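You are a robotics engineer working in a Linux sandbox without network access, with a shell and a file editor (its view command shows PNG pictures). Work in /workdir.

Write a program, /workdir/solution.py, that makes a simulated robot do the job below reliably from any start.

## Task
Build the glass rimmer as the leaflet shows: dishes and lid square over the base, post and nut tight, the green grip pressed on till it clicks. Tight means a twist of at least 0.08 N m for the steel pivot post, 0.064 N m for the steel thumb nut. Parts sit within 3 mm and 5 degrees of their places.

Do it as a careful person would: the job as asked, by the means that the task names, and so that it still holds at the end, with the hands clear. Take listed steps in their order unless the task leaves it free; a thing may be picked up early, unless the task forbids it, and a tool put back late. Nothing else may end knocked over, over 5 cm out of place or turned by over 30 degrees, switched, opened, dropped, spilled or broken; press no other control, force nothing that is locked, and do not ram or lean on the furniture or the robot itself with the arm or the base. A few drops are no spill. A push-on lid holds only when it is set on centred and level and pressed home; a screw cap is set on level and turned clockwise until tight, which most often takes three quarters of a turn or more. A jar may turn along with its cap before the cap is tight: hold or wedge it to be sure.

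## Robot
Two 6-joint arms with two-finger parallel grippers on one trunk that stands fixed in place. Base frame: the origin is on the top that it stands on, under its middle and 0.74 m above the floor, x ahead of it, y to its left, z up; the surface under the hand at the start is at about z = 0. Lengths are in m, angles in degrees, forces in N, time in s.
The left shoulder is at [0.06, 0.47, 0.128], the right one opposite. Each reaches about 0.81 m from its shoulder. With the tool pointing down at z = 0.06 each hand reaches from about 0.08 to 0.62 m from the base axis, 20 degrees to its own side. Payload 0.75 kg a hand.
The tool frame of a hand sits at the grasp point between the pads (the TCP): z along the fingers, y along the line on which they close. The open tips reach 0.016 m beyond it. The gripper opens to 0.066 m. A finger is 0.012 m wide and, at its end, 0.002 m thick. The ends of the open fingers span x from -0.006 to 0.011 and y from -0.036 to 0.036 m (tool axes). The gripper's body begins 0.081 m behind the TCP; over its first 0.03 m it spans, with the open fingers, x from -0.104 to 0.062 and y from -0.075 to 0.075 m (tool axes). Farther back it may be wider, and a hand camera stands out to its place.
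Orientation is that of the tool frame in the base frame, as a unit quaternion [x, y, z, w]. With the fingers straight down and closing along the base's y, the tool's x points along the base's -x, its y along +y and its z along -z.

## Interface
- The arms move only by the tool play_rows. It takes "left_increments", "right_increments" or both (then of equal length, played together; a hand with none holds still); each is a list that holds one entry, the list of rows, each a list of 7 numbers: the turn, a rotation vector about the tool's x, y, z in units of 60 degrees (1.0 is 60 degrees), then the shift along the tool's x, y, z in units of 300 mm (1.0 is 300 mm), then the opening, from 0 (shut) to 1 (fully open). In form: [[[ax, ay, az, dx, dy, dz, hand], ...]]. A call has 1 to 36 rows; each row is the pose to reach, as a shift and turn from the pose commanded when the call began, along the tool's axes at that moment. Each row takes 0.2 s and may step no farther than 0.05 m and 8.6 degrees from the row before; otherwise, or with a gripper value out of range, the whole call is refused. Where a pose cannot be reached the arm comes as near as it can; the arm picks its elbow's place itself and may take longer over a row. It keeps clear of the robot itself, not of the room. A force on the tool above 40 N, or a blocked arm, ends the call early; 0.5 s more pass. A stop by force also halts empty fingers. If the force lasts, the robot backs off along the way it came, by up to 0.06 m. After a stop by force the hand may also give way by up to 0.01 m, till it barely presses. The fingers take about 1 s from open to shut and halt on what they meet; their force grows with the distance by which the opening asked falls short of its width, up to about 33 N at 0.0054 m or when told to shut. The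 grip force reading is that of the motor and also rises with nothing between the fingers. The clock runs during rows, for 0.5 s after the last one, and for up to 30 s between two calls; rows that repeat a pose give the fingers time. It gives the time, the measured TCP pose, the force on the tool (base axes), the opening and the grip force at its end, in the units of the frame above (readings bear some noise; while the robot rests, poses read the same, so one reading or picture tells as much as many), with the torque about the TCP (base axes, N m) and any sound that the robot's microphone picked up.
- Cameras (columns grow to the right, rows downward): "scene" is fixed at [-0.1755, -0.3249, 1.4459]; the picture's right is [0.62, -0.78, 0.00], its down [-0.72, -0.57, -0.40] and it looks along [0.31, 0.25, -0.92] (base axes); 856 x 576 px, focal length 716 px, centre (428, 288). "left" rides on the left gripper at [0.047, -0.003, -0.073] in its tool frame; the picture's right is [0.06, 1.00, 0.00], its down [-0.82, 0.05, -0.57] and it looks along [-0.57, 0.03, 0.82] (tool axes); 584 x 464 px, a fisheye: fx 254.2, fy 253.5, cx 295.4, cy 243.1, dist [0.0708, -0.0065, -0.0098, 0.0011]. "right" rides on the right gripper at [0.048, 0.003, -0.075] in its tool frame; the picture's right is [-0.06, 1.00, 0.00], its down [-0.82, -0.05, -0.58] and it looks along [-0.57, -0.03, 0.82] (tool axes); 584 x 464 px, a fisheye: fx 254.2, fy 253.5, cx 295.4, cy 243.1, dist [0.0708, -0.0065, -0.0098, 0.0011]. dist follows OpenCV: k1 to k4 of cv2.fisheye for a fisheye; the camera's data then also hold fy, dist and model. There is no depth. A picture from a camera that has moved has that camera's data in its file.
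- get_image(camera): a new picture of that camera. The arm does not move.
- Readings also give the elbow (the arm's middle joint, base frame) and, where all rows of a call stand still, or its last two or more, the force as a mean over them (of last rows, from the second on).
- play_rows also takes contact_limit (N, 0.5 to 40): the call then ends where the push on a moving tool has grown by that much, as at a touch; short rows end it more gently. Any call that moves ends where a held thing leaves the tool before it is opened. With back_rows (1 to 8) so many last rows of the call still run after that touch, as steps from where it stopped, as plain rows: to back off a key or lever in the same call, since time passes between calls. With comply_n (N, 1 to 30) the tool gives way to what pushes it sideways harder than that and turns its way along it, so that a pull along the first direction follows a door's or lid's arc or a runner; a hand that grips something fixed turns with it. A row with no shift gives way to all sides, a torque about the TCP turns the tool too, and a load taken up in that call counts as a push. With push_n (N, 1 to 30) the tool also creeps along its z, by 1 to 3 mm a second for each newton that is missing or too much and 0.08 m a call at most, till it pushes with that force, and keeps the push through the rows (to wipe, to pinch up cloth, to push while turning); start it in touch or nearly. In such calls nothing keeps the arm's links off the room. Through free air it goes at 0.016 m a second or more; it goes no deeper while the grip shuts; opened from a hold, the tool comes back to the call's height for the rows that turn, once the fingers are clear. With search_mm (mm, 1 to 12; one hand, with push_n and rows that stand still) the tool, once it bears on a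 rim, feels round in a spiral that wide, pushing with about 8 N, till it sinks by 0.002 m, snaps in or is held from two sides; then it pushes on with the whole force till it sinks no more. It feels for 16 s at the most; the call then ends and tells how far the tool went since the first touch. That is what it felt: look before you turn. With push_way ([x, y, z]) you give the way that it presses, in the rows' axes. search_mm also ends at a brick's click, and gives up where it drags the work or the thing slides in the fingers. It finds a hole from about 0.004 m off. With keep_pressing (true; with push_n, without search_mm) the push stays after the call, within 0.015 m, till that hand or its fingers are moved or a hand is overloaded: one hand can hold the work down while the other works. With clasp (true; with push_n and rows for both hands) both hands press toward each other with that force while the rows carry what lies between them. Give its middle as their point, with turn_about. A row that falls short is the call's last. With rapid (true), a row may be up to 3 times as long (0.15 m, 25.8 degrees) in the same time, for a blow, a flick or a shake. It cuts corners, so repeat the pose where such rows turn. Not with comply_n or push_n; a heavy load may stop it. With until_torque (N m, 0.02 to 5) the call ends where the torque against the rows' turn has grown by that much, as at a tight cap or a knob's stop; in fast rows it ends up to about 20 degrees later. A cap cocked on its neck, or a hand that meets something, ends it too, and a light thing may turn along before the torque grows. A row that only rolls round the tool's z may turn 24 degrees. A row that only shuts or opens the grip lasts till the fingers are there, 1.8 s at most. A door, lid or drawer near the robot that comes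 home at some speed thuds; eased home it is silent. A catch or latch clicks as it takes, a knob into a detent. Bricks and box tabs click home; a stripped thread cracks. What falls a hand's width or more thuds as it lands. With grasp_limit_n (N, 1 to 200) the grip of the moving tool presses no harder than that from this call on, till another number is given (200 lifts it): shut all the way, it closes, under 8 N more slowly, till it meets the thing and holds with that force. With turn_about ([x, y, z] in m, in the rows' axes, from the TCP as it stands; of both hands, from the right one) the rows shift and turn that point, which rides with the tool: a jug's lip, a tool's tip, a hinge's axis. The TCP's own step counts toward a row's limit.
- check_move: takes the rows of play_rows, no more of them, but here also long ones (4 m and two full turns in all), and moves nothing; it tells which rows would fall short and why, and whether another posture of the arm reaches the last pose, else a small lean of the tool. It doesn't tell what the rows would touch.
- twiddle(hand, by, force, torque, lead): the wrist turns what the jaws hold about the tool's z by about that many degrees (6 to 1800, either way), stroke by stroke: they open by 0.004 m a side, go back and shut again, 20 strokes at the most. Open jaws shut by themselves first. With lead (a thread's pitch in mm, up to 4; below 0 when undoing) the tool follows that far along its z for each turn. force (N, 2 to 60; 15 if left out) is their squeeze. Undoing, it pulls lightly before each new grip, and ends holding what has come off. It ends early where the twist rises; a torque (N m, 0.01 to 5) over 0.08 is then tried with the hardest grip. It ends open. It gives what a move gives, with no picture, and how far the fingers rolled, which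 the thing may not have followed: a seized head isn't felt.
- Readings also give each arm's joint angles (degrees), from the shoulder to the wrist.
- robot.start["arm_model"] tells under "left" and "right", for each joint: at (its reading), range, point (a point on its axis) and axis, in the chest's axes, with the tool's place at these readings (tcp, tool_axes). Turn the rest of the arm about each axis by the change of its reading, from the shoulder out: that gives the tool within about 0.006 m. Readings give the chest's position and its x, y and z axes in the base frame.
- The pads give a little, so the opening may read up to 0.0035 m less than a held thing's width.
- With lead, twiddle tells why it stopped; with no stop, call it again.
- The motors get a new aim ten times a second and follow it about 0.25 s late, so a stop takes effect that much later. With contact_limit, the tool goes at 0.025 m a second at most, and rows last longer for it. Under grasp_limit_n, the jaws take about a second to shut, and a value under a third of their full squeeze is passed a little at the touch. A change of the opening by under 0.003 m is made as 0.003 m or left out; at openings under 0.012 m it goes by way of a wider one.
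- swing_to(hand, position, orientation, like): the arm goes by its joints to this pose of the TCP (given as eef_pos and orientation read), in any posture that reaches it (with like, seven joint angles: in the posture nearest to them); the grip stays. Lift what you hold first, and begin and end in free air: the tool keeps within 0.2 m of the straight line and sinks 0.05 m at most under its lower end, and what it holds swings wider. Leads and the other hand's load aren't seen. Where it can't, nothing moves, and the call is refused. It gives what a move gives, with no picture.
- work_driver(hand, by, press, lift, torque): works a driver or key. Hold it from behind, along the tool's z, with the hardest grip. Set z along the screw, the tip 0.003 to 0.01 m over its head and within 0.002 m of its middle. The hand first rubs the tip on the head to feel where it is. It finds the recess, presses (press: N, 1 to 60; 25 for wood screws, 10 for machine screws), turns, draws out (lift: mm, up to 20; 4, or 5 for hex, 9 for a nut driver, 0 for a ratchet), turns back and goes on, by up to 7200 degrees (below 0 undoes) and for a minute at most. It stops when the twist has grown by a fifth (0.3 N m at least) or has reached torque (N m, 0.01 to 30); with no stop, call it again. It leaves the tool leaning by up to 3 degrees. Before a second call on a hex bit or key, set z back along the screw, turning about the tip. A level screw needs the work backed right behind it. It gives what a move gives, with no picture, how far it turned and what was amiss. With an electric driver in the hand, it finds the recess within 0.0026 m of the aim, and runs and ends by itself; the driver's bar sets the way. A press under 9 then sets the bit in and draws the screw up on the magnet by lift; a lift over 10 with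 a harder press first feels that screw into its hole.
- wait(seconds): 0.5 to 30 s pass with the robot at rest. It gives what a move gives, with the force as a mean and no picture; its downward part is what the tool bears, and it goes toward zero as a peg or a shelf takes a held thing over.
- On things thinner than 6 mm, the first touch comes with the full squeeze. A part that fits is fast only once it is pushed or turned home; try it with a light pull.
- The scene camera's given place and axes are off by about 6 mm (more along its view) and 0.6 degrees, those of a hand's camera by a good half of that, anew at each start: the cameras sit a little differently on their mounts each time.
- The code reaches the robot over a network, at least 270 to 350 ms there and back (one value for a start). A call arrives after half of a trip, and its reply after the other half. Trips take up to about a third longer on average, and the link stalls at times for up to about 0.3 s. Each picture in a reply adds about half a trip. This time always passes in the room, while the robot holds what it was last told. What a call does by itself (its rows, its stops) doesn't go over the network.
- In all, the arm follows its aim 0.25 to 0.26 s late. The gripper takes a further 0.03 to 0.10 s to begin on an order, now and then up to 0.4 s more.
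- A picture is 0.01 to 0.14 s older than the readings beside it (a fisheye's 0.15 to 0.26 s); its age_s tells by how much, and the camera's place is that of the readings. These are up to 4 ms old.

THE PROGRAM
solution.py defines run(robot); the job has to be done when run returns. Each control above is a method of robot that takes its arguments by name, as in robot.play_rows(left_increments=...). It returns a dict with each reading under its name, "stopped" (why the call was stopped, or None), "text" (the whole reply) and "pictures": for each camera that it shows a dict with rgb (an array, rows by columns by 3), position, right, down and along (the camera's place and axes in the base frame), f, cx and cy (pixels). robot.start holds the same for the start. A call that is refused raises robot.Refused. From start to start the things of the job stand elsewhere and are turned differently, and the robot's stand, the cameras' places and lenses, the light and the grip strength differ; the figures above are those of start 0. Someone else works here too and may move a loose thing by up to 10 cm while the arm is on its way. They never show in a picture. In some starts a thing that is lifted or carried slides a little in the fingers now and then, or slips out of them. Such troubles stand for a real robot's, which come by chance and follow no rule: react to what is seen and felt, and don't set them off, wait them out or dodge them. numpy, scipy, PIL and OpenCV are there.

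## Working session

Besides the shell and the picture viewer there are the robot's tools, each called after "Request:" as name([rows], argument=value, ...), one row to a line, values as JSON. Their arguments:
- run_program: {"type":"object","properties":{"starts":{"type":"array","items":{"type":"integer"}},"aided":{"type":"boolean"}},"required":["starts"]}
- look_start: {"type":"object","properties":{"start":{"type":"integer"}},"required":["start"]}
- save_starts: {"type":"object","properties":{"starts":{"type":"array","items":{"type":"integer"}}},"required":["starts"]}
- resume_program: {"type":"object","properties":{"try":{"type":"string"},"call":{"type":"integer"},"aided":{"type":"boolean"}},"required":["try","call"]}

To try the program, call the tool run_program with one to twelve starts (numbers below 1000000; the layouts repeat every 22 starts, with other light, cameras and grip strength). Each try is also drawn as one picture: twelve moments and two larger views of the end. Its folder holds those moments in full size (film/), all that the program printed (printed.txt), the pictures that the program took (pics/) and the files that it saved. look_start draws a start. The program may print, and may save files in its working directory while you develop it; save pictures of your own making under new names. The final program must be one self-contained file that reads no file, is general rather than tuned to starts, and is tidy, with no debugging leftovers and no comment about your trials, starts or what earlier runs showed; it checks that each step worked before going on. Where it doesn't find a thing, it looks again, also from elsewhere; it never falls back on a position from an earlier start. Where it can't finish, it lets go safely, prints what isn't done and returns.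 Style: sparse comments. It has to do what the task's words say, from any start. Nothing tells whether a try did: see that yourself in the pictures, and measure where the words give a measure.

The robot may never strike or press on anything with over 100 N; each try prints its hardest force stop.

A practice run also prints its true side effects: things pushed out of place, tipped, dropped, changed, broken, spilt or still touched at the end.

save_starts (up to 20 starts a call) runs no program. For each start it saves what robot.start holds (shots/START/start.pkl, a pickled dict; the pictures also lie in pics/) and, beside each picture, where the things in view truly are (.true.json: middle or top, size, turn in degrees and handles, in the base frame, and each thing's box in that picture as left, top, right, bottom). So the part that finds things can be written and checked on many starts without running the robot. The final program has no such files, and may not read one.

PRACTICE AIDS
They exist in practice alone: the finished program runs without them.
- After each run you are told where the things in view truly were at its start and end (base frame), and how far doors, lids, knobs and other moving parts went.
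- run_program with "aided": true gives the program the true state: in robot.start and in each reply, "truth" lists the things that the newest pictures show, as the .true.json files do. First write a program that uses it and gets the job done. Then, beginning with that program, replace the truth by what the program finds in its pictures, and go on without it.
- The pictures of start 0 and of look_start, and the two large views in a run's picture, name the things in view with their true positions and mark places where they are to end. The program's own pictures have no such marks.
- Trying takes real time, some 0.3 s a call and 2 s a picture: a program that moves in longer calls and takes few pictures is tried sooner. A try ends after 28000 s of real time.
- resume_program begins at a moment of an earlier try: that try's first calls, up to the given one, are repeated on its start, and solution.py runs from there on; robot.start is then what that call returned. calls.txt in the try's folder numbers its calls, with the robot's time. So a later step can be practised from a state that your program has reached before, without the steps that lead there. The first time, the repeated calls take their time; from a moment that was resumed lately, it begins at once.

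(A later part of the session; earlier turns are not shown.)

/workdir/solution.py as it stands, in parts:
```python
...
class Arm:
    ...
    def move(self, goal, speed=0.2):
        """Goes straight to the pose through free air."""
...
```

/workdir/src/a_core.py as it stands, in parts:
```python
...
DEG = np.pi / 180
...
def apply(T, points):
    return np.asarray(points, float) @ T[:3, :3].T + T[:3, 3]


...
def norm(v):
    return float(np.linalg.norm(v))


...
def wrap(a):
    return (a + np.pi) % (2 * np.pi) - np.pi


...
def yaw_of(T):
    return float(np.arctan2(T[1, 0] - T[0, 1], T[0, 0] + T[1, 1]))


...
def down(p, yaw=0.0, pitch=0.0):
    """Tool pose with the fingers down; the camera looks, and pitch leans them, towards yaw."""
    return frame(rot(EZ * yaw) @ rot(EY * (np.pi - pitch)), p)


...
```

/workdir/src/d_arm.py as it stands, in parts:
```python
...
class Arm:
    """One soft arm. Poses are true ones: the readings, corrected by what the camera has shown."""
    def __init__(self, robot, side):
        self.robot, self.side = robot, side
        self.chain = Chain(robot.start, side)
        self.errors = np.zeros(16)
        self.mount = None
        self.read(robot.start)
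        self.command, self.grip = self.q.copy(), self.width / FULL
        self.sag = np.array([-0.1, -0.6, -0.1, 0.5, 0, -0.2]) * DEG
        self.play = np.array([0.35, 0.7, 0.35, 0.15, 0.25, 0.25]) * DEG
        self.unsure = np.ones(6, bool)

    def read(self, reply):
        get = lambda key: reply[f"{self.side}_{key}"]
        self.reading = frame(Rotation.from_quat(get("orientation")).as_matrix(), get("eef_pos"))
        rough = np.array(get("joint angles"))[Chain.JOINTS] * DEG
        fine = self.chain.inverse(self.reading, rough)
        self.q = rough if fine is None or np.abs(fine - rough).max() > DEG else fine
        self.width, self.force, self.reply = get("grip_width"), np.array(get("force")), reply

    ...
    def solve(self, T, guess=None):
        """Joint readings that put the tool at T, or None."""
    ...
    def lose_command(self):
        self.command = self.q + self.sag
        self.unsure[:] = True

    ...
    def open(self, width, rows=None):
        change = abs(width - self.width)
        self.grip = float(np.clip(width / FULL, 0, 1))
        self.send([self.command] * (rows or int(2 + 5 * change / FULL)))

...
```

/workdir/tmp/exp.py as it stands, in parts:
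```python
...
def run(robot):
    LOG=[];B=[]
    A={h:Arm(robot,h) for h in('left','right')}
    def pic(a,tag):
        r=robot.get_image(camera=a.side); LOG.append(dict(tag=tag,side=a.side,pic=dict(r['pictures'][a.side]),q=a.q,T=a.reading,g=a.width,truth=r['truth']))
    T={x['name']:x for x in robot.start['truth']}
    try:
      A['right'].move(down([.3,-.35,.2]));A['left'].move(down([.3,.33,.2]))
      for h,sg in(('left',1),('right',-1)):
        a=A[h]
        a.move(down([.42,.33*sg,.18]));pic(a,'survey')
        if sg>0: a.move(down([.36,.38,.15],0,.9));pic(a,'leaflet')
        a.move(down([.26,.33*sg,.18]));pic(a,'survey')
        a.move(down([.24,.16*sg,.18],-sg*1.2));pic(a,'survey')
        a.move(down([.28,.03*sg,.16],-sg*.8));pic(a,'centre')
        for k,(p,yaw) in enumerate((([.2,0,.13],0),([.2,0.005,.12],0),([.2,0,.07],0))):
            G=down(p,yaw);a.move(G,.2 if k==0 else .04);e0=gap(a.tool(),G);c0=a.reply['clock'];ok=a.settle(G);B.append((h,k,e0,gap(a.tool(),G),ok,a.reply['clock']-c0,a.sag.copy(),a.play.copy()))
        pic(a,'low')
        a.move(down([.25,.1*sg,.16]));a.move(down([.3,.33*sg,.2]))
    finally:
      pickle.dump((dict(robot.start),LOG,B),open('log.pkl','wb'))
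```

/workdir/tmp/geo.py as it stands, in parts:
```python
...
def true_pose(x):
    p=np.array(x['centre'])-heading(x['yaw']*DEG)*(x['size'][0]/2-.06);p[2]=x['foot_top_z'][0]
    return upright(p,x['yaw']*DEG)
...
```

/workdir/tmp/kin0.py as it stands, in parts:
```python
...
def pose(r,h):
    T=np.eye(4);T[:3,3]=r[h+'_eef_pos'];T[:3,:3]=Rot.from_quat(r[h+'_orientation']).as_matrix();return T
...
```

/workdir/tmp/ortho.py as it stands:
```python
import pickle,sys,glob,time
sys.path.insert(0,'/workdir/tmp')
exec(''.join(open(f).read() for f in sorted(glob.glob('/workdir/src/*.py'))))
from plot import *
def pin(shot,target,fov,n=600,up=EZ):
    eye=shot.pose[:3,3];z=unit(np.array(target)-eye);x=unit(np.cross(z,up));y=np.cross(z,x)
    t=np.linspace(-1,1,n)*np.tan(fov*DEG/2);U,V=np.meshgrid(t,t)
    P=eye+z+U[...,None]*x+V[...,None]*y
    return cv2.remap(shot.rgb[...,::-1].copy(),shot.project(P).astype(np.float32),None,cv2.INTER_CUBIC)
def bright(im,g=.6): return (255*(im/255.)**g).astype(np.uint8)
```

Request:
run_program(starts=[0,2,3,4,8,10,13,16,17,20], aided=true)

```text
start 0: the program crashed; ended at 15 s after 7 calls; force stops 0; side effects: none; picture: runs/009_start0/film.png
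truly, at the start (base frame, m): black rimmer base middle [0.263, 0.028, 0.013], turned 144.0 degrees; yellow sponge ring middle [0.453, -0.416, 0.018], turned -59.0 degrees; white salt dish middle [0.182, -0.336, 0.019], turned 179.0 degrees; brass spacer middle [0.48, 0.288, 0.015], turned -90.0 degrees; pink sugar dish middle [0.411, 0.427, 0.02], turned -87.0 degrees; brass spacer middle [0.293, 0.231, 0.015], turned -86.0 degrees; red spice dish middle [0.256, 0.418, 0.02], turned -87.0 degrees; brass spacer middle [0.183, 0.227, 0.012], turned -14.0 degrees; black rimmer lid middle [0.378, -0.191, 0.022], turned 72.0 degrees; steel pivot post middle [0.319, -0.45, 0.062], turned -175.0 degrees; steel thumb nut middle [0.237, 0.216, 0.018], turned 139.0 degrees; green lid grip middle [0.339, -0.399, 0.019], turned -161.0 degrees; left rimmer board middle [0.337, 0.366, 0.005], turned -87.0 degrees; right rimmer board middle [0.351, -0.352, 0.011], turned -85.0 degrees; rimmer leaflet middle [0.616, 0.383, 0.133], turned -90.0 degrees
truly, at the end (base frame, m): black rimmer base middle [0.263, 0.028, 0.013], turned 144.0 degrees; yellow sponge ring middle [0.453, -0.416, 0.018], turned -59.0 degrees; white salt dish middle [0.182, -0.336, 0.019], turned 179.0 degrees; brass spacer middle [0.48, 0.288, 0.015], turned -90.0 degrees; pink sugar dish middle [0.411, 0.427, 0.02], turned -87.0 degrees; brass spacer middle [0.293, 0.231, 0.015], turned -86.0 degrees; red spice dish middle [0.256, 0.418, 0.02], turned -87.0 degrees; brass spacer middle [0.183, 0.227, 0.012], turned -14.0 degrees; black rimmer lid middle [0.378, -0.191, 0.022], turned 72.0 degrees; steel pivot post middle [0.319, -0.45, 0.062], turned -175.0 degrees; steel thumb nut middle [0.237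, 0.216, 0.018], turned 139.0 degrees; green lid grip middle [0.339, -0.399, 0.019], turned -161.0 degrees; left rimmer board middle [0.337, 0.366, 0.005], turned -87.0 degrees; right rimmer board middle [0.351, -0.352, 0.011], turned -85.0 degrees; rimmer leaflet middle [0.616, 0.383, 0.133], turned -90.0 degrees; red t-shirt middle [0.429, -0.732, 0.042], its own corners (two of the hem, then the upper outer ends) [[0.306, -0.734, 0.004], [0.444, -0.712, 0.001], [0.337, -0.858, 0.002], [0.355, -0.67, 0.001]], the middle of its top edge [0.558, -0.762, 0.004], 13% lying open
Traceback (most recent call last):
  File "solution.py", line 560, in run
    a.move(down([.26,.33*sg,.18]));pic(a,'survey')
    ~~~~~~^^^^^^^^^^^^^^^^^^^^^^^^
  File "solution.py", line 502, in move
    raise Trouble(f"the {self.side} arm was stopped: {stopped}")
<run_path>.Trouble: the left arm was stopped: stopped in row 4 (left hand): the arm was blocked (upper arm on something outside); the commanded pose is now the measured one

start 2: the program crashed; ended at 0 s after 1 calls; force stops 0; side effects: none; picture: runs/009_start2/film.png
truly, at the start (base frame, m): black rimmer base middle [0.256, 0.028, 0.013], turned -145.0 degrees; yellow sponge ring middle [0.444, -0.455, 0.018], turned 89.0 degrees; white salt dish middle [0.227, -0.261, 0.02], turned -127.0 degrees; brass spacer middle [0.373, 0.257, 0.015], turned -28.0 degrees; pink sugar dish middle [0.426, 0.385, 0.02], turned -90.0 degrees; brass spacer middle [0.389, 0.194, 0.015], turned 93.0 degrees; red spice dish middle [0.275, 0.357, 0.02], turned 87.0 degrees; brass spacer middle [0.187, 0.219, 0.012], turned -85.0 degrees; black rimmer lid middle [0.445, -0.285, 0.022], turned -177.0 degrees; steel pivot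 post middle [0.297, -0.444, 0.062], turned 177.0 degrees; steel thumb nut middle [0.448, 0.233, 0.018], turned 180.0 degrees; green lid grip middle [0.247, -0.449, 0.019], turned -18.0 degrees; left rimmer board middle [0.348, 0.328, 0.005], turned -90.0 degrees; right rimmer board middle [0.343, -0.352, 0.011], turned -93.0 degrees; rimmer leaflet middle [0.616, 0.383, 0.133], turned -90.0 degrees
truly, at the end (base frame, m): black rimmer base middle [0.256, 0.028, 0.013], turned -145.0 degrees; yellow sponge ring middle [0.444, -0.455, 0.018], turned 89.0 degrees; white salt dish middle [0.227, -0.261, 0.02], turned -127.0 degrees; brass spacer middle [0.373, 0.257, 0.015], turned -28.0 degrees; pink sugar dish middle [0.426, 0.385, 0.02], turned -90.0 degrees; brass spacer middle [0.389, 0.194, 0.015], turned 93.0 degrees; red spice dish middle [0.275, 0.357, 0.02], turned 87.0 degrees; brass spacer middle [0.187, 0.219, 0.012], turned -85.0 degrees; black rimmer lid middle [0.445, -0.285, 0.022], turned -177.0 degrees; steel pivot post middle [0.297, -0.444, 0.062], turned 177.0 degrees; steel thumb nut middle [0.448, 0.233, 0.018], turned 180.0 degrees; green lid grip middle [0.247, -0.449, 0.019], turned -18.0 degrees; left rimmer board middle [0.348, 0.328, 0.005], turned -90.0 degrees; right rimmer board middle [0.343, -0.352, 0.011], turned -93.0 degrees; rimmer leaflet middle [0.616, 0.383, 0.133], turned -90.0 degrees
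Traceback (most recent call last):
  File "solution.py", line 555, in run
    A['right'].move(down([.3,-.35,.2]));A['left'].move(down([.3,.33,.2]))
    ~~~~~~~~~~~~~~~^^^^^^^^^^^^^^^^^^^^
  File "solution.py", line 499, in move
    stopped, way = self.follow(self.line(goal, speed))
                   ~~~~~~~~~~~^^^^^^^^^^^^^^^^^^^^^^^^
  File "solution.py", line 474, in follow
    stopped = self.send(commands, **options)
  File "solution.py", line 449, in send
    self.read(self.robot.play_rows(**{f"{self.side}_increments": [rows]}, **options))
              ~~~~~~~~~~~~~~~~~~~~^^^^^^^^^^^^^^^^^^^^^^^^^^^^^^^^^^^^^^^^^^^^^^^^^^
Refused: 1.0015151515151515 is not a number from 0 to 1

start 3: the program crashed; ended at 0 s after 1 calls; force stops 0; side effects: none; picture: runs/009_start3/film.png
truly, at the start (base frame, m): black rimmer base middle [0.266, 0.019, 0.013], turned -103.0 degrees; yellow sponge ring middle [0.411, -0.42, 0.018], turned -71.0 degrees; white salt dish middle [0.194, -0.287, 0.021], turned 18.0 degrees; brass spacer middle [0.198, 0.187, 0.015], turned -20.0 degrees; pink sugar dish middle [0.426, 0.385, 0.02], turned -90.0 degrees; brass spacer middle [0.369, 0.19, 0.015], turned -79.0 degrees; red spice dish middle [0.274, 0.369, 0.02], turned 180.0 degrees; brass spacer middle [0.248, 0.199, 0.015], turned 86.0 degrees; black rimmer lid middle [0.486, -0.231, 0.022], turned 122.0 degrees; steel pivot post middle [0.312, -0.443, 0.062], turned -177.0 degrees; steel thumb nut middle [0.448, 0.233, 0.018], turned 180.0 degrees; green lid grip middle [0.258, -0.466, 0.019], turned 63.0 degrees; right rimmer board middle [0.347, -0.346, 0.011], turned -87.0 degrees; left rimmer board middle [0.348, 0.328, 0.005], turned -90.0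 degrees; rimmer leaflet middle [0.616, 0.383, 0.133], turned -90.0 degrees
truly, at the end (base frame, m): black rimmer base middle [0.266, 0.019, 0.013], turned -103.0 degrees; yellow sponge ring middle [0.411, -0.42, 0.018], turned -71.0 degrees; white salt dish middle [0.194, -0.287, 0.021], turned 18.0 degrees; brass spacer middle [0.198, 0.187, 0.015], turned -20.0 degrees; pink sugar dish middle [0.426, 0.385, 0.02], turned -90.0 degrees; brass spacer middle [0.369, 0.19, 0.015], turned -79.0 degrees; red spice dish middle [0.274, 0.369, 0.02], turned 180.0 degrees; brass spacer middle [0.248, 0.199, 0.015], turned 86.0 degrees; black rimmer lid middle [0.486, -0.231, 0.022], turned 122.0 degrees; steel pivot post middle [0.312, -0.443, 0.062], turned -177.0 degrees; steel thumb nut middle [0.448, 0.233, 0.018], turned 180.0 degrees; green lid grip middle [0.258, -0.466, 0.019], turned 63.0 degrees; right rimmer board middle [0.347, -0.346, 0.011], turned -87.0 degrees; left rimmer board middle [0.348, 0.328, 0.005], turned -90.0 degrees; rimmer leaflet middle [0.616, 0.383, 0.133], turned -90.0 degrees
Traceback (most recent call last):
  File "solution.py", line 555, in run
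    A['right'].move(down([.3,-.35,.2]));A['left'].move(down([.3,.33,.2]))
    ~~~~~~~~~~~~~~~^^^^^^^^^^^^^^^^^^^^
  File "solution.py", line 499, in move
    stopped, way = self.follow(self.line(goal, speed))
                   ~~~~~~~~~~~^^^^^^^^^^^^^^^^^^^^^^^^
  File "solution.py", line 474, in follow
    stopped = self.send(commands, **options)
  File "solution.py", line 449, in send
    self.read(self.robot.play_rows(**{f"{self.side}_increments": [rows]}, **options))
              ~~~~~~~~~~~~~~~~~~~~^^^^^^^^^^^^^^^^^^^^^^^^^^^^^^^^^^^^^^^^^^^^^^^^^^
Refused: 1.0015151515151515 is not a number from 0 to 1

start 4: the program crashed; ended at 16 s after 7 calls; force stops 0; side effects: none; picture: runs/009_start4/film.png
truly, at the start (base frame, m): black rimmer base middle [0.227, 0.005, 0.013], turned -7.0 degrees; yellow sponge ring middle [0.404, -0.458, 0.018], turned -2.0 degrees; white salt dish middle [0.231, -0.275, 0.02], turned 148.0 degrees; brass spacer middle [0.287, 0.313, 0.015], turned 121.0 degrees; pink sugar dish middle [0.408, 0.387, 0.02], turned -86.0 degrees; brass spacer middle [0.288, 0.204, 0.015], turned -43.0 degrees; red spice dish middle [0.227, 0.444, 0.02], turned -136.0 degrees; brass spacer middle [0.182, 0.196, 0.013], turned 59.0 degrees; black rimmer lid middle [0.457, -0.272, 0.022], turned -29.0 degrees; steel pivot post middle [0.293, -0.448, 0.062], turned -178.0 degrees; steel thumb nut middle [0.401, 0.227, 0.018], turned -41.0 degrees; green lid grip middle [0.518, -0.441, 0.01], turned 141.0 degrees; left rimmer board middle [0.334, 0.325, 0.005], turned -86.0 degrees; rimmer leaflet middle [0.616, 0.383, 0.133], turned -90.0 degrees; right rimmer board middle [0.33, -0.352, 0.011], turned -88.0 degrees
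truly, at the end (base frame, m): black rimmer base middle [0.227, 0.005, 0.013], turned -7.0 degrees; yellow sponge ring middle [0.404, -0.458, 0.018], turned -2.0 degrees; white salt dish middle [0.231, -0.275, 0.02], turned 148.0 degrees; brass spacer middle [0.287, 0.313, 0.015], turned 121.0 degrees; pink sugar dish middle [0.408, 0.387, 0.02], turned -86.0 degrees; brass spacer middle [0.288, 0.204, 0.015], turned -43.0 degrees; red spice dish middle [0.227, 0.444, 0.02], turned -136.0 degrees; brass spacer middle [0.182, 0.196, 0.013], turned 59.0 degrees; black rimmer lid middle [0.457, -0.272, 0.022], turned -29.0 degrees; steel pivot post middle [0.293, -0.448, 0.062], turned -178.0 degrees; steel thumb nut middle [0.401, 0.227, 0.018], turned -41.0 degrees; green lid grip middle [0.518, -0.441, 0.01], turned 141.0 degrees; left rimmer board middle [0.334, 0.325, 0.005], turned -86.0 degrees; right rimmer board middle [0.33, -0.352, 0.011], turned -88.0 degrees; rimmer leaflet middle [0.616, 0.383, 0.133], turned -90.0 degrees; red t-shirt middle [0.429, -0.732, 0.042], its own corners (two of the hem, then the upper outer ends) [[0.306, -0.734, 0.004], [0.444, -0.712, 0.001], [0.337, -0.858, 0.002], [0.355, -0.67, 0.001]], the middle of its top edge [0.558, -0.762, 0.004], 13% lying open
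Traceback (most recent call last):
  File "solution.py", line 560, in run
    a.move(down([.26,.33*sg,.18]));pic(a,'survey')
    ~~~~~~^^^^^^^^^^^^^^^^^^^^^^^^
  File "solution.py", line 502, in move
    raise Trouble(f"the {self.side} arm was stopped: {stopped}")
<run_path>.Trouble: the left arm was stopped: stopped in row 4 (left hand): the arm was blocked (upper arm on something outside); the commanded pose is now the measured one

start 8: the program crashed; ended at 15 s after 7 calls; force stops 0; side effects: none; picture: runs/009_start8/film.png
truly, at the start (base frame, m): black rimmer base middle [0.224, -0.002, 0.013], turned 2.0 degrees; yellow sponge ring middle [0.467, -0.462, 0.018], turned 169.0 degrees; white salt dish middle [0.154, -0.304, 0.017], turned 138.0 degrees; brass spacer middle [0.38, 0.265, 0.015], turned 62.0 degrees; pink sugar dish middle [0.415, 0.381, 0.02], turned -92.0 degrees; brass spacer middle [0.197, 0.189, 0.015], turned -132.0 degrees; red spice dish middle [0.242, 0.446, 0.02], turned 84.0 degrees; brass spacer middle [0.267, 0.188, 0.015], turned 7.0 degrees; black rimmer lid middle [0.362, -0.243, 0.022], turned -45.0 degrees; steel pivot post middle [0.31, -0.463, 0.062], turned -175.0 degrees; steel thumb nut middle [0.32, 0.189, 0.018], turned 110.0 degrees; green lid grip middle [0.235, -0.47, 0.019], turned -175.0 degrees; left rimmer board middle [0.334, 0.328, 0.005], turned -92.0 degrees; right rimmer board middle [0.341, -0.365, 0.011], turned -85.0 degrees; rimmer leaflet middle [0.616, 0.383, 0.133], turned -90.0 degrees
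truly, at the end (base frame, m): black rimmer base middle [0.224, -0.002, 0.013], turned 2.0 degrees; yellow sponge ring middle [0.467, -0.462, 0.018], turned 169.0 degrees; white salt dish middle [0.154, -0.304, 0.017], turned 138.0 degrees; brass spacer middle [0.38, 0.265, 0.015], turned 62.0 degrees; pink sugar dish middle [0.415, 0.381, 0.02], turned -92.0 degrees; brass spacer middle [0.197, 0.189, 0.015], turned -132.0 degrees; red spice dish middle [0.242, 0.446, 0.02], turned 84.0 degrees; brass spacer middle [0.267, 0.188, 0.015], turned 7.0 degrees; black rimmer lid middle [0.362, -0.243, 0.022], turned -45.0 degrees; steel pivot post middle [0.31, -0.463, 0.062], turned -175.0 degrees; steel thumb nut middle [0.32, 0.189, 0.018], turned 110.0 degrees; green lid grip middle [0.235, -0.47, 0.019], turned -175.0 degrees; left rimmer board middle [0.334, 0.328, 0.005], turned -92.0 degrees; right rimmer board middle [0.341, -0.365, 0.011], turned -85.0 degrees; rimmer leaflet middle [0.616, 0.383, 0.133], turned -90.0 degrees; filter stand leaflet middle [0.287, 0.338, -0.187], turned -90.0 degrees
Traceback (most recent call last):
  File "solution.py", line 560, in run
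    a.move(down([.26,.33*sg,.18]));pic(a,'survey')
    ~~~~~~^^^^^^^^^^^^^^^^^^^^^^^^
  File "solution.py", line 502, in move
    raise Trouble(f"the {self.side} arm was stopped: {stopped}")
<run_path>.Trouble: the left arm was stopped: stopped in row 4 (left hand): the arm was blocked (upper arm on something outside); the commanded pose is now the measured one

start 10: the program crashed; ended at 15 s after 7 calls; force stops 0; side effects: none; picture: runs/009_start10/film.png
truly, at the start (base frame, m): black rimmer base middle [0.285, -0.008, 0.013], turned -63.0 degrees; yellow sponge ring middle [0.508, -0.421, 0.018], turned 109.0 degrees; white salt dish middle [0.105, -0.265, 0.011], turned 94.0 degrees; brass spacer middle [0.291, 0.186, 0.015], turned 142.0 degrees; pink sugar dish middle [0.418, 0.382, 0.02], turned 81.0 degrees; brass spacer middle [0.297, 0.264, 0.015], turned -119.0 degrees; red spice dish middle [0.27, 0.385, 0.02], turned -90.0 degrees; brass spacer middle [0.238, 0.233, 0.015], turned 180.0 degrees; black rimmer lid middle [0.469, -0.224, 0.022], turned 112.0 degrees; steel pivot post middle [0.323, -0.422, 0.062], turned -179.0 degrees; steel thumb nut middle [0.383, 0.221, 0.018], turned 108.0 degrees; green lid grip middle [0.185, -0.453, 0.014], turned -89.0 degrees; right rimmer board middle [0.361, -0.327, 0.011], turned -89.0 degrees; left rimmer board middle [0.348, 0.328, 0.005], turned -90.0 degrees; rimmer leaflet middle [0.616, 0.383, 0.133], turned -90.0 degrees
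truly, at the end (base frame, m): black rimmer base middle [0.285, -0.008, 0.013], turned -63.0 degrees; yellow sponge ring middle [0.508, -0.421, 0.018], turned 109.0 degrees; white salt dish middle [0.105, -0.265, 0.011], turned 94.0 degrees; brass spacer middle [0.291, 0.186, 0.015], turned 142.0 degrees; pink sugar dish middle [0.418, 0.382, 0.02], turned 81.0 degrees; brass spacer middle [0.297, 0.264, 0.015], turned -119.0 degrees; red spice dish middle [0.27, 0.385, 0.02], turned -90.0 degrees; brass spacer middle [0.238, 0.233, 0.015], turned 180.0 degrees; black rimmer lid middle [0.469, -0.224, 0.022], turned 112.0 degrees; steel pivot post middle [0.323, -0.422, 0.062], turned -179.0 degrees; steel thumb nut middle [0.383, 0.221, 0.018], turned 108.0 degrees; green lid grip middle [0.185, -0.453, 0.014], turned -89.0 degrees; left rimmer board middle [0.348, 0.328, 0.005], turned -90.0 degrees; right rimmer board middle [0.361, -0.327, 0.011], turned -89.0 degrees; rimmer leaflet middle [0.616, 0.383, 0.133], turned -90.0 degrees; red t-shirt middle [0.429, -0.732, 0.042], its own corners (two of the hem, then the upper outer ends) [[0.306, -0.734, 0.004], [0.444, -0.712, 0.001], [0.337, -0.858, 0.002], [0.355, -0.67, 0.001]], the middle of its top edge [0.558, -0.762, 0.004], 13% lying open
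Traceback (most recent call last):
  File "solution.py", line 560, in run
    a.move(down([.26,.33*sg,.18]));pic(a,'survey')
    ~~~~~~^^^^^^^^^^^^^^^^^^^^^^^^
  File "solution.py", line 502, in move
    raise Trouble(f"the {self.side} arm was stopped: {stopped}")
<run_path>.Trouble: the left arm was stopped: stopped in row 4 (left hand): the arm was blocked (upper arm on something outside); the commanded pose is now the measured one

start 13: the program crashed; ended at 13 s after 5 calls; force stops 1, the hardest at 40 N; side effects: none; picture: runs/009_start13/film.png
truly, at the start (base frame, m): black rimmer base middle [0.264, 0.031, 0.013], turned -106.0 degrees; yellow sponge ring middle [0.476, -0.45, 0.018], turned 32.0 degrees; white salt dish middle [0.132, -0.295, 0.016], turned -177.0 degrees; brass spacer middle [0.359, 0.19, 0.015], turned 30.0 degrees; pink sugar dish middle [0.426, 0.385, 0.02], turned -90.0 degrees; brass spacer middle [0.331, 0.26, 0.015], turned 28.0 degrees; red spice dish middle [0.263, 0.444, 0.02], turned 175.0 degrees; brass spacer middle [0.188, 0.189, 0.012], turned -144.0 degrees; black rimmer lid middle [0.397, -0.232, 0.022], turned -17.0 degrees; steel pivot post middle [0.307, -0.433, 0.062], turned -177.0 degrees; steel thumb nut middle [0.27, 0.185, 0.018], turned 17.0 degrees; green lid grip middle [0.359, -0.455, 0.019], turned -8.0 degrees; left rimmer board middle [0.348, 0.328, 0.005], turned -90.0 degrees; rimmer leaflet middle [0.616, 0.383, 0.133], turned -90.0 degrees; right rimmer board middle [0.341, -0.336, 0.011], turned -87.0 degrees
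truly, at the end (base frame, m): black rimmer base middle [0.264, 0.031, 0.013], turned -106.0 degrees; yellow sponge ring middle [0.476, -0.45, 0.018], turned 32.0 degrees; white salt dish middle [0.132, -0.295, 0.016], turned -177.0 degrees; brass spacer middle [0.359, 0.19, 0.015], turned 30.0 degrees; pink sugar dish middle [0.426, 0.385, 0.02], turned -90.0 degrees; brass spacer middle [0.331, 0.26, 0.015], turned 28.0 degrees; red spice dish middle [0.263, 0.444, 0.02], turned 175.0 degrees; brass spacer middle [0.188, 0.189, 0.012], turned -144.0 degrees; black rimmer lid middle [0.397, -0.232, 0.022], turned -17.0 degrees; steel pivot post middle [0.307, -0.433, 0.062], turned -177.0 degrees; steel thumb nut middle [0.27, 0.185, 0.018], turned 17.0 degrees; green lid grip middle [0.359, -0.455, 0.019], turned -8.0 degrees; left rimmer board middle [0.348, 0.328, 0.005], turned -90.0 degrees; right rimmer board middle [0.341, -0.336, 0.011], turned -87.0 degrees; rimmer leaflet middle [0.616, 0.383, 0.133], turned -90.0 degrees; red t-shirt middle [0.429, -0.732, 0.042], its own corners (two of the hem, then the upper outer ends) [[0.306, -0.734, 0.004], [0.444, -0.712, 0.001], [0.337, -0.858, 0.002], [0.355, -0.67, 0.001]], the middle of its top edge [0.558, -0.762, 0.004], 13% lying open
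Traceback (most recent call last):
  File "solution.py", line 559, in run
    if sg>0: a.move(down([.36,.38,.15],0,.9));pic(a,'leaflet')
             ~~~~~~^^^^^^^^^^^^^^^^^^^^^^^^^^
  File "solution.py", line 502, in move
    raise Trouble(f"the {self.side} arm was stopped: {stopped}")
<run_path>.Trouble: the left arm was stopped: stopped in row 15 (left hand): the force on the tool passed its limit at 40 N (the readings are from after the stop); the commanded pose is now the measured one

start 16: the program crashed; ended at 16 s after 7 calls; force stops 0; side effects: none; picture: runs/009_start16/film.png
truly, at the start (base frame, m): black rimmer base middle [0.212, -0.027, 0.013], turned -49.0 degrees; yellow sponge ring middle [0.487, -0.441, 0.018], turned 103.0 degrees; white salt dish middle [0.22, -0.286, 0.02], turned -159.0 degrees; brass spacer middle [0.319, 0.244, 0.015], turned -57.0 degrees; pink sugar dish middle [0.426, 0.385, 0.02], turned -90.0 degrees; brass spacer middle [0.327, 0.199, 0.015], turned 89.0 degrees; red spice dish middle [0.27, 0.385, 0.02], turned -90.0 degrees; brass spacer middle [0.253, 0.216, 0.015], turned -143.0 degrees; black rimmer lid middle [0.427, -0.279, 0.022], turned -86.0 degrees; steel pivot post middle [0.322, -0.45, 0.062], turned -176.0 degrees; steel thumb nut middle [0.185, 0.208, 0.013], turned -80.0 degrees; green lid grip middle [0.369, -0.468, 0.019], turned 97.0 degrees; left rimmer board middle [0.348, 0.328, 0.005], turned -90.0 degrees; right rimmer board middle [0.355, -0.352, 0.011], turned -86.0 degrees; rimmer leaflet middle [0.616, 0.383, 0.133], turned -90.0 degrees
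truly, at the end (base frame, m): black rimmer base middle [0.212, -0.027, 0.013], turned -49.0 degrees; yellow sponge ring middle [0.487, -0.441, 0.018], turned 103.0 degrees; white salt dish middle [0.22, -0.286, 0.02], turned -159.0 degrees; brass spacer middle [0.319, 0.244, 0.015], turned -57.0 degrees; pink sugar dish middle [0.426, 0.385, 0.02], turned -90.0 degrees; brass spacer middle [0.327, 0.199, 0.015], turned 89.0 degrees; red spice dish middle [0.27, 0.385, 0.02], turned -90.0 degrees; brass spacer middle [0.253, 0.216, 0.015], turned -143.0 degrees; black rimmer lid middle [0.427, -0.279, 0.022], turned -86.0 degrees; steel pivot post middle [0.322, -0.45, 0.062], turned -176.0 degrees; steel thumb nut middle [0.185, 0.208, 0.013], turned -80.0 degrees; green lid grip middle [0.369, -0.468, 0.019], turned 97.0 degrees; left rimmer board middle [0.348, 0.328, 0.005], turned -90.0 degrees; right rimmer board middle [0.355, -0.352, 0.011], turned -86.0 degrees; rimmer leaflet middle [0.616, 0.383, 0.133], turned -90.0 degrees; red t-shirt middle [0.429, -0.732, 0.042], its own corners (two of the hem, then the upper outer ends) [[0.306, -0.734, 0.004], [0.444, -0.712, 0.001], [0.337, -0.858, 0.002], [0.355, -0.67, 0.001]], the middle of its top edge [0.558, -0.762, 0.004], 13% lying open
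Traceback (most recent call last):
  File "solution.py", line 560, in run
    a.move(down([.26,.33*sg,.18]));pic(a,'survey')
    ~~~~~~^^^^^^^^^^^^^^^^^^^^^^^^
  File "solution.py", line 502, in move
    raise Trouble(f"the {self.side} arm was stopped: {stopped}")
<run_path>.Trouble: the left arm was stopped: stopped in row 4 (left hand): the arm was blocked (upper arm on something outside); the commanded pose is now the measured one

start 17: the program crashed; ended at 12 s after 5 calls; force stops 1, the hardest at 40 N; side effects: none; picture: runs/009_start17/film.png
truly, at the start (base frame, m): black rimmer base middle [0.251, -0.021, 0.013], turned -148.0 degrees; yellow sponge ring middle [0.489, -0.465, 0.018], turned 120.0 degrees; white salt dish middle [0.177, -0.264, 0.018], turned 58.0 degrees; brass spacer middle [0.42, 0.253, 0.015], turned 1.0 degrees; pink sugar dish middle [0.409, 0.37, 0.02], turned -89.0 degrees; brass spacer middle [0.272, 0.19, 0.015], turned 16.0 degrees; red spice dish middle [0.231, 0.453, 0.02], turned 83.0 degrees; brass spacer middle [0.194, 0.226, 0.015], turned -172.0 degrees; black rimmer lid middle [0.455, -0.272, 0.022], turned -139.0 degrees; steel pivot post middle [0.306, -0.446, 0.062], turned 179.0 degrees; steel thumb nut middle [0.466, 0.247, 0.018], turned -1.0 degrees; green lid grip middle [0.204, -0.439, 0.019], turned 11.0 degrees; left rimmer board middle [0.332, 0.313, 0.005], turned -89.0 degrees; right rimmer board middle [0.347, -0.352, 0.011], turned -91.0 degrees; red t-shirt middle [0.429, -0.732, 0.042], its own corners (two of the hem, then the upper outer ends) [[0.306, -0.734, 0.004], [0.444, -0.712, 0.001], [0.337, -0.858, 0.002], [0.356, -0.67, 0.001]], the middle of its top edge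 [0.558, -0.762, 0.004], 13% lying open; rimmer leaflet middle [0.607, 0.367, 0.133], turned -89.0 degrees
truly, at the end (base frame, m): black rimmer base middle [0.251, -0.021, 0.013], turned -148.0 degrees; yellow sponge ring middle [0.489, -0.465, 0.018], turned 120.0 degrees; white salt dish middle [0.177, -0.264, 0.018], turned 58.0 degrees; brass spacer middle [0.42, 0.253, 0.015], turned 1.0 degrees; pink sugar dish middle [0.409, 0.37, 0.02], turned -89.0 degrees; brass spacer middle [0.272, 0.19, 0.015], turned 16.0 degrees; red spice dish middle [0.231, 0.453, 0.02], turned 83.0 degrees; brass spacer middle [0.194, 0.226, 0.015], turned -172.0 degrees; black rimmer lid middle [0.455, -0.272, 0.022], turned -139.0 degrees; steel pivot post middle [0.306, -0.446, 0.062], turned 179.0 degrees; steel thumb nut middle [0.466, 0.247, 0.018], turned -1.0 degrees; green lid grip middle [0.204, -0.439, 0.019], turned 11.0 degrees; left rimmer board middle [0.332, 0.313, 0.005], turned -89.0 degrees; right rimmer board middle [0.347, -0.352, 0.011], turned -91.0 degrees; rimmer leaflet middle [0.607, 0.367, 0.133], turned -89.0 degrees; red t-shirt middle [0.429, -0.732, 0.042], its own corners (two of the hem, then the upper outer ends) [[0.306, -0.734, 0.004], [0.444, -0.712, 0.001], [0.337, -0.858, 0.002], [0.356, -0.67, 0.001]], the middle of its top edge [0.558, -0.762, 0.004], 13% lying open
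Traceback (most recent call last):
  File "solution.py", line 559, in run
    if sg>0: a.move(down([.36,.38,.15],0,.9));pic(a,'leaflet')
             ~~~~~~^^^^^^^^^^^^^^^^^^^^^^^^^^
  File "solution.py", line 502, in move
    raise Trouble(f"the {self.side} arm was stopped: {stopped}")
<run_path>.Trouble: the left arm was stopped: stopped in row 15 (left hand): the force on the tool passed its limit at 40 N (the readings are from after the stop); the commanded pose is now the measured one

start 20: the program crashed; ended at 15 s after 7 calls; force stops 0; side effects: none; picture: runs/009_start20/film.png
truly, at the start (base frame, m): black rimmer base middle [0.246, -0.039, 0.013], turned -40.0 degrees; yellow sponge ring middle [0.462, -0.461, 0.018], turned -163.0 degrees; white salt dish middle [0.222, -0.266, 0.02], turned 1.0 degrees; brass spacer middle [0.396, 0.277, 0.015], turned -115.0 degrees; pink sugar dish middle [0.426, 0.385, 0.02], turned -90.0 degrees; brass spacer middle [0.257, 0.191, 0.015], turned -171.0 degrees; red spice dish middle [0.234, 0.423, 0.02], turned -111.0 degrees; brass spacer middle [0.184, 0.24, 0.011], turned 57.0 degrees; black rimmer lid middle [0.502, -0.236, 0.022], turned -49.0 degrees; steel pivot post middle [0.315, -0.45, 0.062], turned -179.0 degrees; steel thumb nut middle [0.466, 0.22, 0.018], turned 154.0 degrees; green lid grip middle [0.35, -0.337, 0.019], turned 36.0 degrees; left rimmer board middle [0.348, 0.328, 0.005], turned -90.0 degrees; rimmer leaflet middle [0.616, 0.383, 0.133], turned -90.0 degrees; right rimmer board middle [0.353, -0.354, 0.011], turned -89.0 degrees
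truly, at the end (base frame, m): black rimmer base middle [0.246, -0.039, 0.013], turned -40.0 degrees; yellow sponge ring middle [0.462, -0.461, 0.018], turned -163.0 degrees; white salt dish middle [0.222, -0.266, 0.02], turned 1.0 degrees; brass spacer middle [0.396, 0.277, 0.015], turned -115.0 degrees; pink sugar dish middle [0.426, 0.385, 0.02], turned -90.0 degrees; brass spacer middle [0.257, 0.191, 0.015], turned -171.0 degrees; red spice dish middle [0.234, 0.423, 0.02], turned -111.0 degrees; brass spacer middle [0.184, 0.24, 0.011], turned 57.0 degrees; black rimmer lid middle [0.502, -0.236, 0.022], turned -49.0 degrees; steel pivot post middle [0.315, -0.45, 0.062], turned -179.0 degrees; steel thumb nut middle [0.466, 0.22, 0.018], turned 154.0 degrees; green lid grip middle [0.35, -0.337, 0.019], turned 36.0 degrees; left rimmer board middle [0.348, 0.328, 0.005], turned -90.0 degrees; right rimmer board middle [0.353, -0.354, 0.011], turned -89.0 degrees; rimmer leaflet middle [0.616, 0.383, 0.133], turned -90.0 degrees; red t-shirt middle [0.429, -0.732, 0.042], its own corners (two of the hem, then the upper outer ends) [[0.306, -0.734, 0.004], [0.444, -0.712, 0.001], [0.337, -0.858, 0.002], [0.355, -0.67, 0.001]], the middle of its top edge [0.558, -0.762, 0.004], 13% lying open
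Traceback (most recent call last):
  File "solution.py", line 560, in run
    a.move(down([.26,.33*sg,.18]));pic(a,'survey')
    ~~~~~~^^^^^^^^^^^^^^^^^^^^^^^^
  File "solution.py", line 502, in move
    raise Trouble(f"the {self.side} arm was stopped: {stopped}")
<run_path>.Trouble: the left arm was stopped: stopped in row 4 (left hand): the arm was blocked (upper arm on something outside); the commanded pose is now the measured one
```

```bash
cd /workdir
ls runs/009_start0 runs/009_start0/film; cut -c1-300 runs/009_start0/calls.txt; cut -c1-300 runs/009_start13/calls.txt; python - <<'E'
import cv2,glob,numpy as np
a=[cv2.imread(sorted(glob.glob(f'/workdir/runs/009_start{s}/film/*.*'))[-1]) for s in(0,13)]
print([x.shape for x in a]);cv2.imwrite('/workdir/tmp/a.png',np.hstack([cv2.resize(x,(800,540)) for x in a]))
E
```

```text
runs/009_start0:
calls.txt
film
film.png
log.pkl
pics
printed.txt
solution.py

runs/009_start0/film:
00_0s.png
01_0s.png
02_6s.png
03_6s.png
04_6s.png
05_6s.png
06_13s.png
07_13s.png
08_13s.png
09_13s.png
10_15s.png
11_15s.png
1 3.7 s play_rows
2 6.4 s play_rows
3 8.7 s play_rows
4 9.0 s get_image
5 13.0 s play_rows
6 13.3 s get_image
7 15.1 s play_rows
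1 4.0 s play_rows
2 6.4 s play_rows
3 8.6 s play_rows
4 9.0 s get_image
5 12.9 s play_rows
[(400, 640, 3), (400, 640, 3)]
```

View /workdir/tmp/a.png

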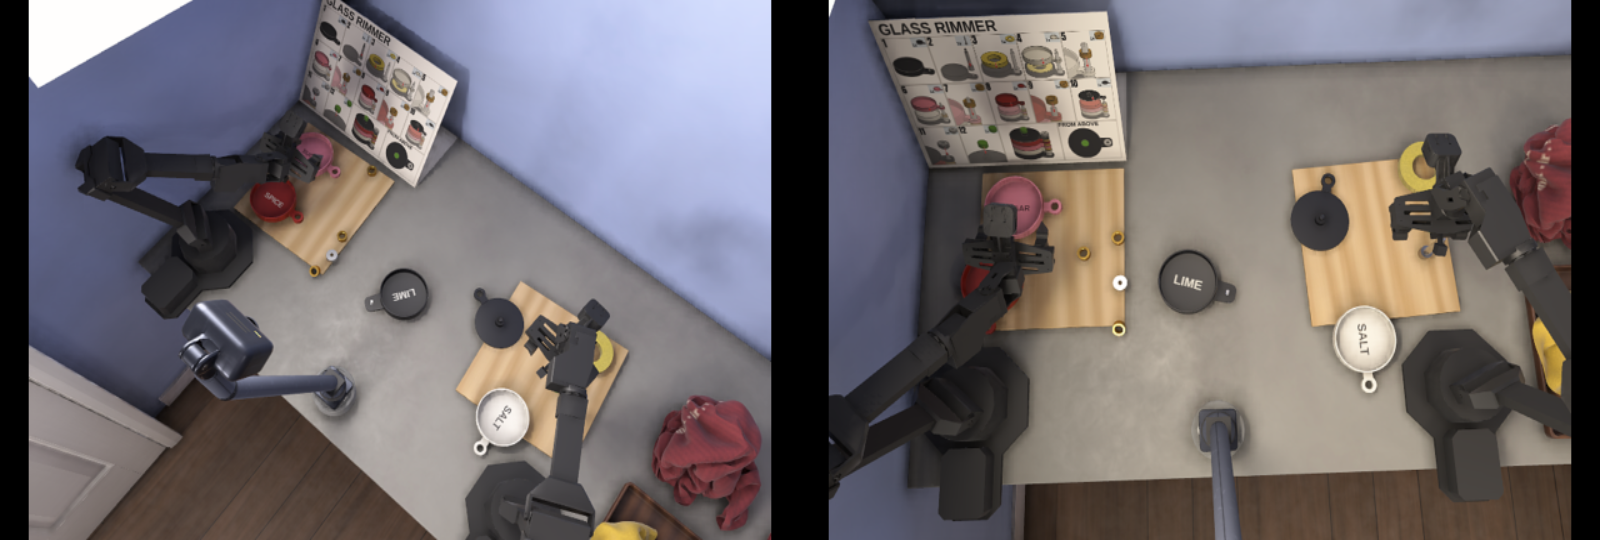

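```bash
cd /workdir
sed -i 's/self.command, self.grip = self.q.copy(), self.width \/ FULL/self.command, self.grip = self.q.copy(), min(1.0, self.width \/ FULL)/; s/self.command = self.q + self.sag$/self.command = self.q.copy()/' src/d_arm.py
sed -n 1,60p tmp/lay.py | head -30; cat > tmp/feas.py <<'E'
exec(open('/workdir/tmp/geo.py').read())
import json
def things(st):
    out={}
    for k in (st,st+22):
      for f in glob.glob(f'/workdir/shots/{k}/pics/*.true.json'):
        for x in json.load(open(f))['things']:
            out.setdefault((x['name'],round(x['centre'][0],2),round(x['centre'][1],2)) if 'spacer' in x['name'] else x['name'],x)
      if len(out)>=15: break
    return list(out.values())
if __name__=='__main__':
  class R: start=pickle.load(open('/workdir/shots/0/start.pkl','rb'))
  A={h:Arm(R,h) for h in('left','right')}
  def corner(a,q):
    az=q[0]*a.chain.axes[0][2];d=.3*np.sin(q[1])-.025*np.cos(q[1]);return abs(a.chain.points[0][1]+d*np.sin(az))+.045*abs(np.cos(az))
  for st in range(22):
    s=f'{st:2d}'
    for x in things(st):
        if 'leaflet' in x['name']: s+=f" LF{x['centre'][1]:.3f}"
        if x['name'] in('red spice dish','white salt dish','black rimmer lid'):
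            T=true_pose(x);p=apply(T,[.08,0,0]);a=A['left' if p[1]>0 else 'right'];d=p-a.chain.points[0]
            qs=[a.solve(down([p[0],p[1],z],yaw_of(T)+np.pi)) for z in(.03,.08)]
            s+=f" | {x['name'][:3]} ({p[0]:.2f},{p[1]:.2f}) r{norm(d[:2]):.2f} rel{wrap(yaw_of(T)+np.pi-np.arctan2(d[1],d[0]))/DEG:4.0f} "+(' '.join('none' if q is None else f'{corner(a,q):.2f}' for q in qs) if p[1]>0 else '')
    print(s)
E
python tmp/feas.py
```

```text
import json,pickle,numpy as np,cv2
col={'black rimmer base':(0,0,0),'yellow sponge ring':(0,200,220),'white salt dish':(180,180,180),'brass spacer':(0,120,180),'pink sugar dish':(200,150,255),'red spice dish':(0,0,220),'black rimmer lid':(90,40,40),'steel pivot post':(200,100,0),'steel thumb nut':(255,0,0),'green lid grip':(0,200,0)}
ims=[]
S=520
for s in range(22):
    im=np.full((int(.7*S),int(1.2*S),3),255,np.uint8)
    P=lambda x,y:(int((.6-y)*S),int((.68-x)*S))
    th=json.load(open(f'shots/{s}/pics/000_scene.true.json'))['things']
    for x in th:
        if 'board' in x['name'] or 'leaflet' in x['name']:
            c=x['centre'];a=np.radians(x['yaw']);u=np.array([np.cos(a),np.sin(a)]);v=np.array([-u[1],u[0]])
            pts=[P(*(np.array(c[:2])+i*u*x['size'][0]/2+j*v*x['size'][1]/2)) for i,j in((1,1),(1,-1),(-1,-1),(-1,1))]
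            cv2.polylines(im,[np.array(pts)],True,(100,160,200),1)
    for x in th:
        if x['name'] in col:
            c=np.array(x['centre'][:2]);a=np.radians(x['yaw']);u=np.array([np.cos(a),np.sin(a)])
            sz=x['size']
            if sz[0]>.15:
                cc=c-u*(sz[0]/2-.06)
                cv2.circle(im,P(*cc),int(.06*S),col[x['name']],2)
                cv2.circle(im,P(*(c+u*(sz[0]/2-.016))),int(.016*S),col[x['name']],2)
            else: cv2.circle(im,P(*c),int(sz[0]/2*S),col[x['name']],2)
            if x['tilt'] or (x['foot_top_z'][0]<.005 and 'base' not in x['name']): cv2.putText(im,f"t{x['tilt']}",P(*c),0,.5,(0,0,255),1)
    for y in (.47,-.47): cv2.circle(im,P(.06,y),int(.1*S),(0,0,0),1)
    cv2.putText(im,str(s),(300,30),0,1,(0,0,0),2)
    ims.append(im)
ims+= [ims[0]*0]*2
cv2.imwrite('tmp/lay0.png',np.vstack([np.hstack(ims[i*3:i*3+3]) for i in range(4)]))
cv2.imwrite('tmp/lay1.png',np.vstack([np.hstack(ims[i*3:i*3+3]) for i in range(4,8)]))
 0 | whi (0.12,-0.33) r0.15 rel -67  | red (0.26,0.36) r0.23 rel 123 0.55 0.56 | bla (0.40,-0.13) r0.48 rel-153  LF0.383
 1 | whi (0.19,-0.36) r0.17 rel  23  | red (0.21,0.51) r0.15 rel -89 0.47 0.46 | bla (0.47,-0.31) r0.44 rel  68 
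 2 | whi (0.19,-0.31) r0.21 rel   2  | red (0.28,0.42) r0.22 rel -80 0.53 0.54 | bla (0.38,-0.29) r0.37 rel -26  LF0.383
 3 | whi (0.25,-0.27) r0.28 rel 152  | red (0.21,0.37) r0.18 rel  34 0.57 0.59 | bla (0.45,-0.18) r0.49 rel -95  LF0.383
 4 | whi (0.18,-0.24) r0.26 rel -95  | red (0.18,0.40) r0.14 rel  73 0.59 0.61 | bla (0.51,-0.30) r0.48 rel 131  LF0.383
 5 | whi (0.19,-0.22) r0.28 rel -99  | red (0.27,0.32) r0.26 rel 125 0.54 0.55 | bla (0.48,-0.16) r0.52 rel-107  LF0.383
 6 | whi (0.20,-0.21) r0.29 rel-147  | red (0.26,0.53) r0.21 rel-113 0.48 0.47 | bla (0.47,-0.19) r0.50 rel-135  LF0.385
 7 | whi (0.23,-0.33) r0.22 rel  47  | red (0.28,0.53) r0.22 rel-121 0.49 0.48 | bla (0.38,-0.19) r0.43 rel-126  LF0.370
 8 | whi (0.11,-0.26) r0.21 rel-119  | red (0.25,0.51) r0.19 rel-107 0.49 0.49 | bla (0.41,-0.29) r0.39 rel 107  LF0.383
 9 | whi (0.19,-0.25) r0.25 rel-137  | red (0.27,0.34) r0.25 rel 121 0.54 0.56 | bla (0.48,-0.31) r0.45 rel  32  LF0.383
10 | whi (0.10,-0.20) r0.27 rel-167  | red (0.27,0.32) r0.26 rel 125 0.54 0.55 | bla (0.45,-0.17) r0.49 rel-106  LF0.383
11 | whi (0.25,-0.27) r0.28 rel-147  | red (0.27,0.39) r0.23 rel 108 0.54 0.55 | bla (0.52,-0.35) r0.48 rel 161  LF0.383
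12 | whi (0.25,-0.33) r0.23 rel  98  | red (0.26,0.42) r0.21 rel -65 0.54 0.55 | bla (0.38,-0.21) r0.41 rel -55  LF0.383
13 | whi (0.07,-0.30) r0.17 rel -84  | red (0.20,0.45) r0.14 rel   3 0.54 0.54 | bla (0.46,-0.25) r0.45 rel 134  LF0.383
14 | whi (0.17,-0.32) r0.18 rel   9  | red (0.30,0.49) r0.24 rel-164 0.51 0.51 | bla (0.43,-0.26) r0.42 rel -27  LF0.383
15 | whi (0.23,-0.30) r0.25 rel 131  | red (0.18,0.44) r0.13 rel  15 0.56 0.57 | bla (0.34,-0.12) r0.45 rel-140  LF0.383
16 | whi (0.16,-0.31) r0.19 rel -37  | red (0.27,0.32) r0.26 rel 125 0.54 0.55 | bla (0.43,-0.34) r0.39 rel  75  LF0.383
17 | whi (0.21,-0.21) r0.30 rel 178  | red (0.24,0.51) r0.18 rel-111 0.48 0.48 | bla (0.41,-0.31) r0.38 rel  17  LF0.367
18 | whi (0.15,-0.25) r0.24 rel-110  | red (0.27,0.32) r0.26 rel 125 0.54 0.55 | bla (0.45,-0.18) r0.49 rel -85  LF0.369
19 | whi (0.23,-0.41) r0.18 rel  72  | red (0.27,0.32) r0.26 rel 125 0.53 0.55 | bla (0.39,-0.24) r0.40 rel -53  LF0.380
20 | whi (0.28,-0.26) r0.30 rel 139  | red (0.21,0.37) r0.18 rel 104 0.57 0.59 | bla (0.54,-0.28) r0.52 rel 110  LF0.383
21 | whi (0.23,-0.27) r0.26 rel 119  | red (0.27,0.32) r0.26 rel 125 0.54 0.55 | bla (0.34,-0.31) r0.33 rel  51  LF0.383
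```

```bash
cd /workdir
python - <<'E'
s=open('/workdir/tmp/exp.py').read()
a=s.index("      A['right'].move");b=s.index("        for k,(p,yaw)")
s=s[:a]+"""      A['right'].move(down([.36,-.3,.19]));A['left'].move(down([.36,.3,.19]))
      for h,sg in(('left',1),('right',-1)):
        a=A[h]
        for yaw in(85,-35,-155):
            a.move(down([.36,.3*sg,.18],yaw*sg*DEG));pic(a,'survey')
        if sg>0: a.move(down([.44,.36,.14],0,.6));pic(a,'leaflet');a.move(down([.36,.3,.18],-1))
        a.move(down([.26,.17*sg,.16],-sg*2.));pic(a,'survey')
        a.move(down([.28,.02*sg,.14],-sg*.8));pic(a,'centre')
        a.move(down([.24,-.02*sg,.12],sg*.9));pic(a,'centre')
"""+s[b:]
s=s.replace("a.move(down([.25,.1*sg,.16]));a.move(down([.3,.33*sg,.2]))","a.move(down([.25,.1*sg,.16]));a.move(down([.36,.3*sg,.19]))")
open('/workdir/tmp/exp.py','w').write(s)
E
cat src/*.py tmp/exp.py > solution.py
```

```text
(no output)
```

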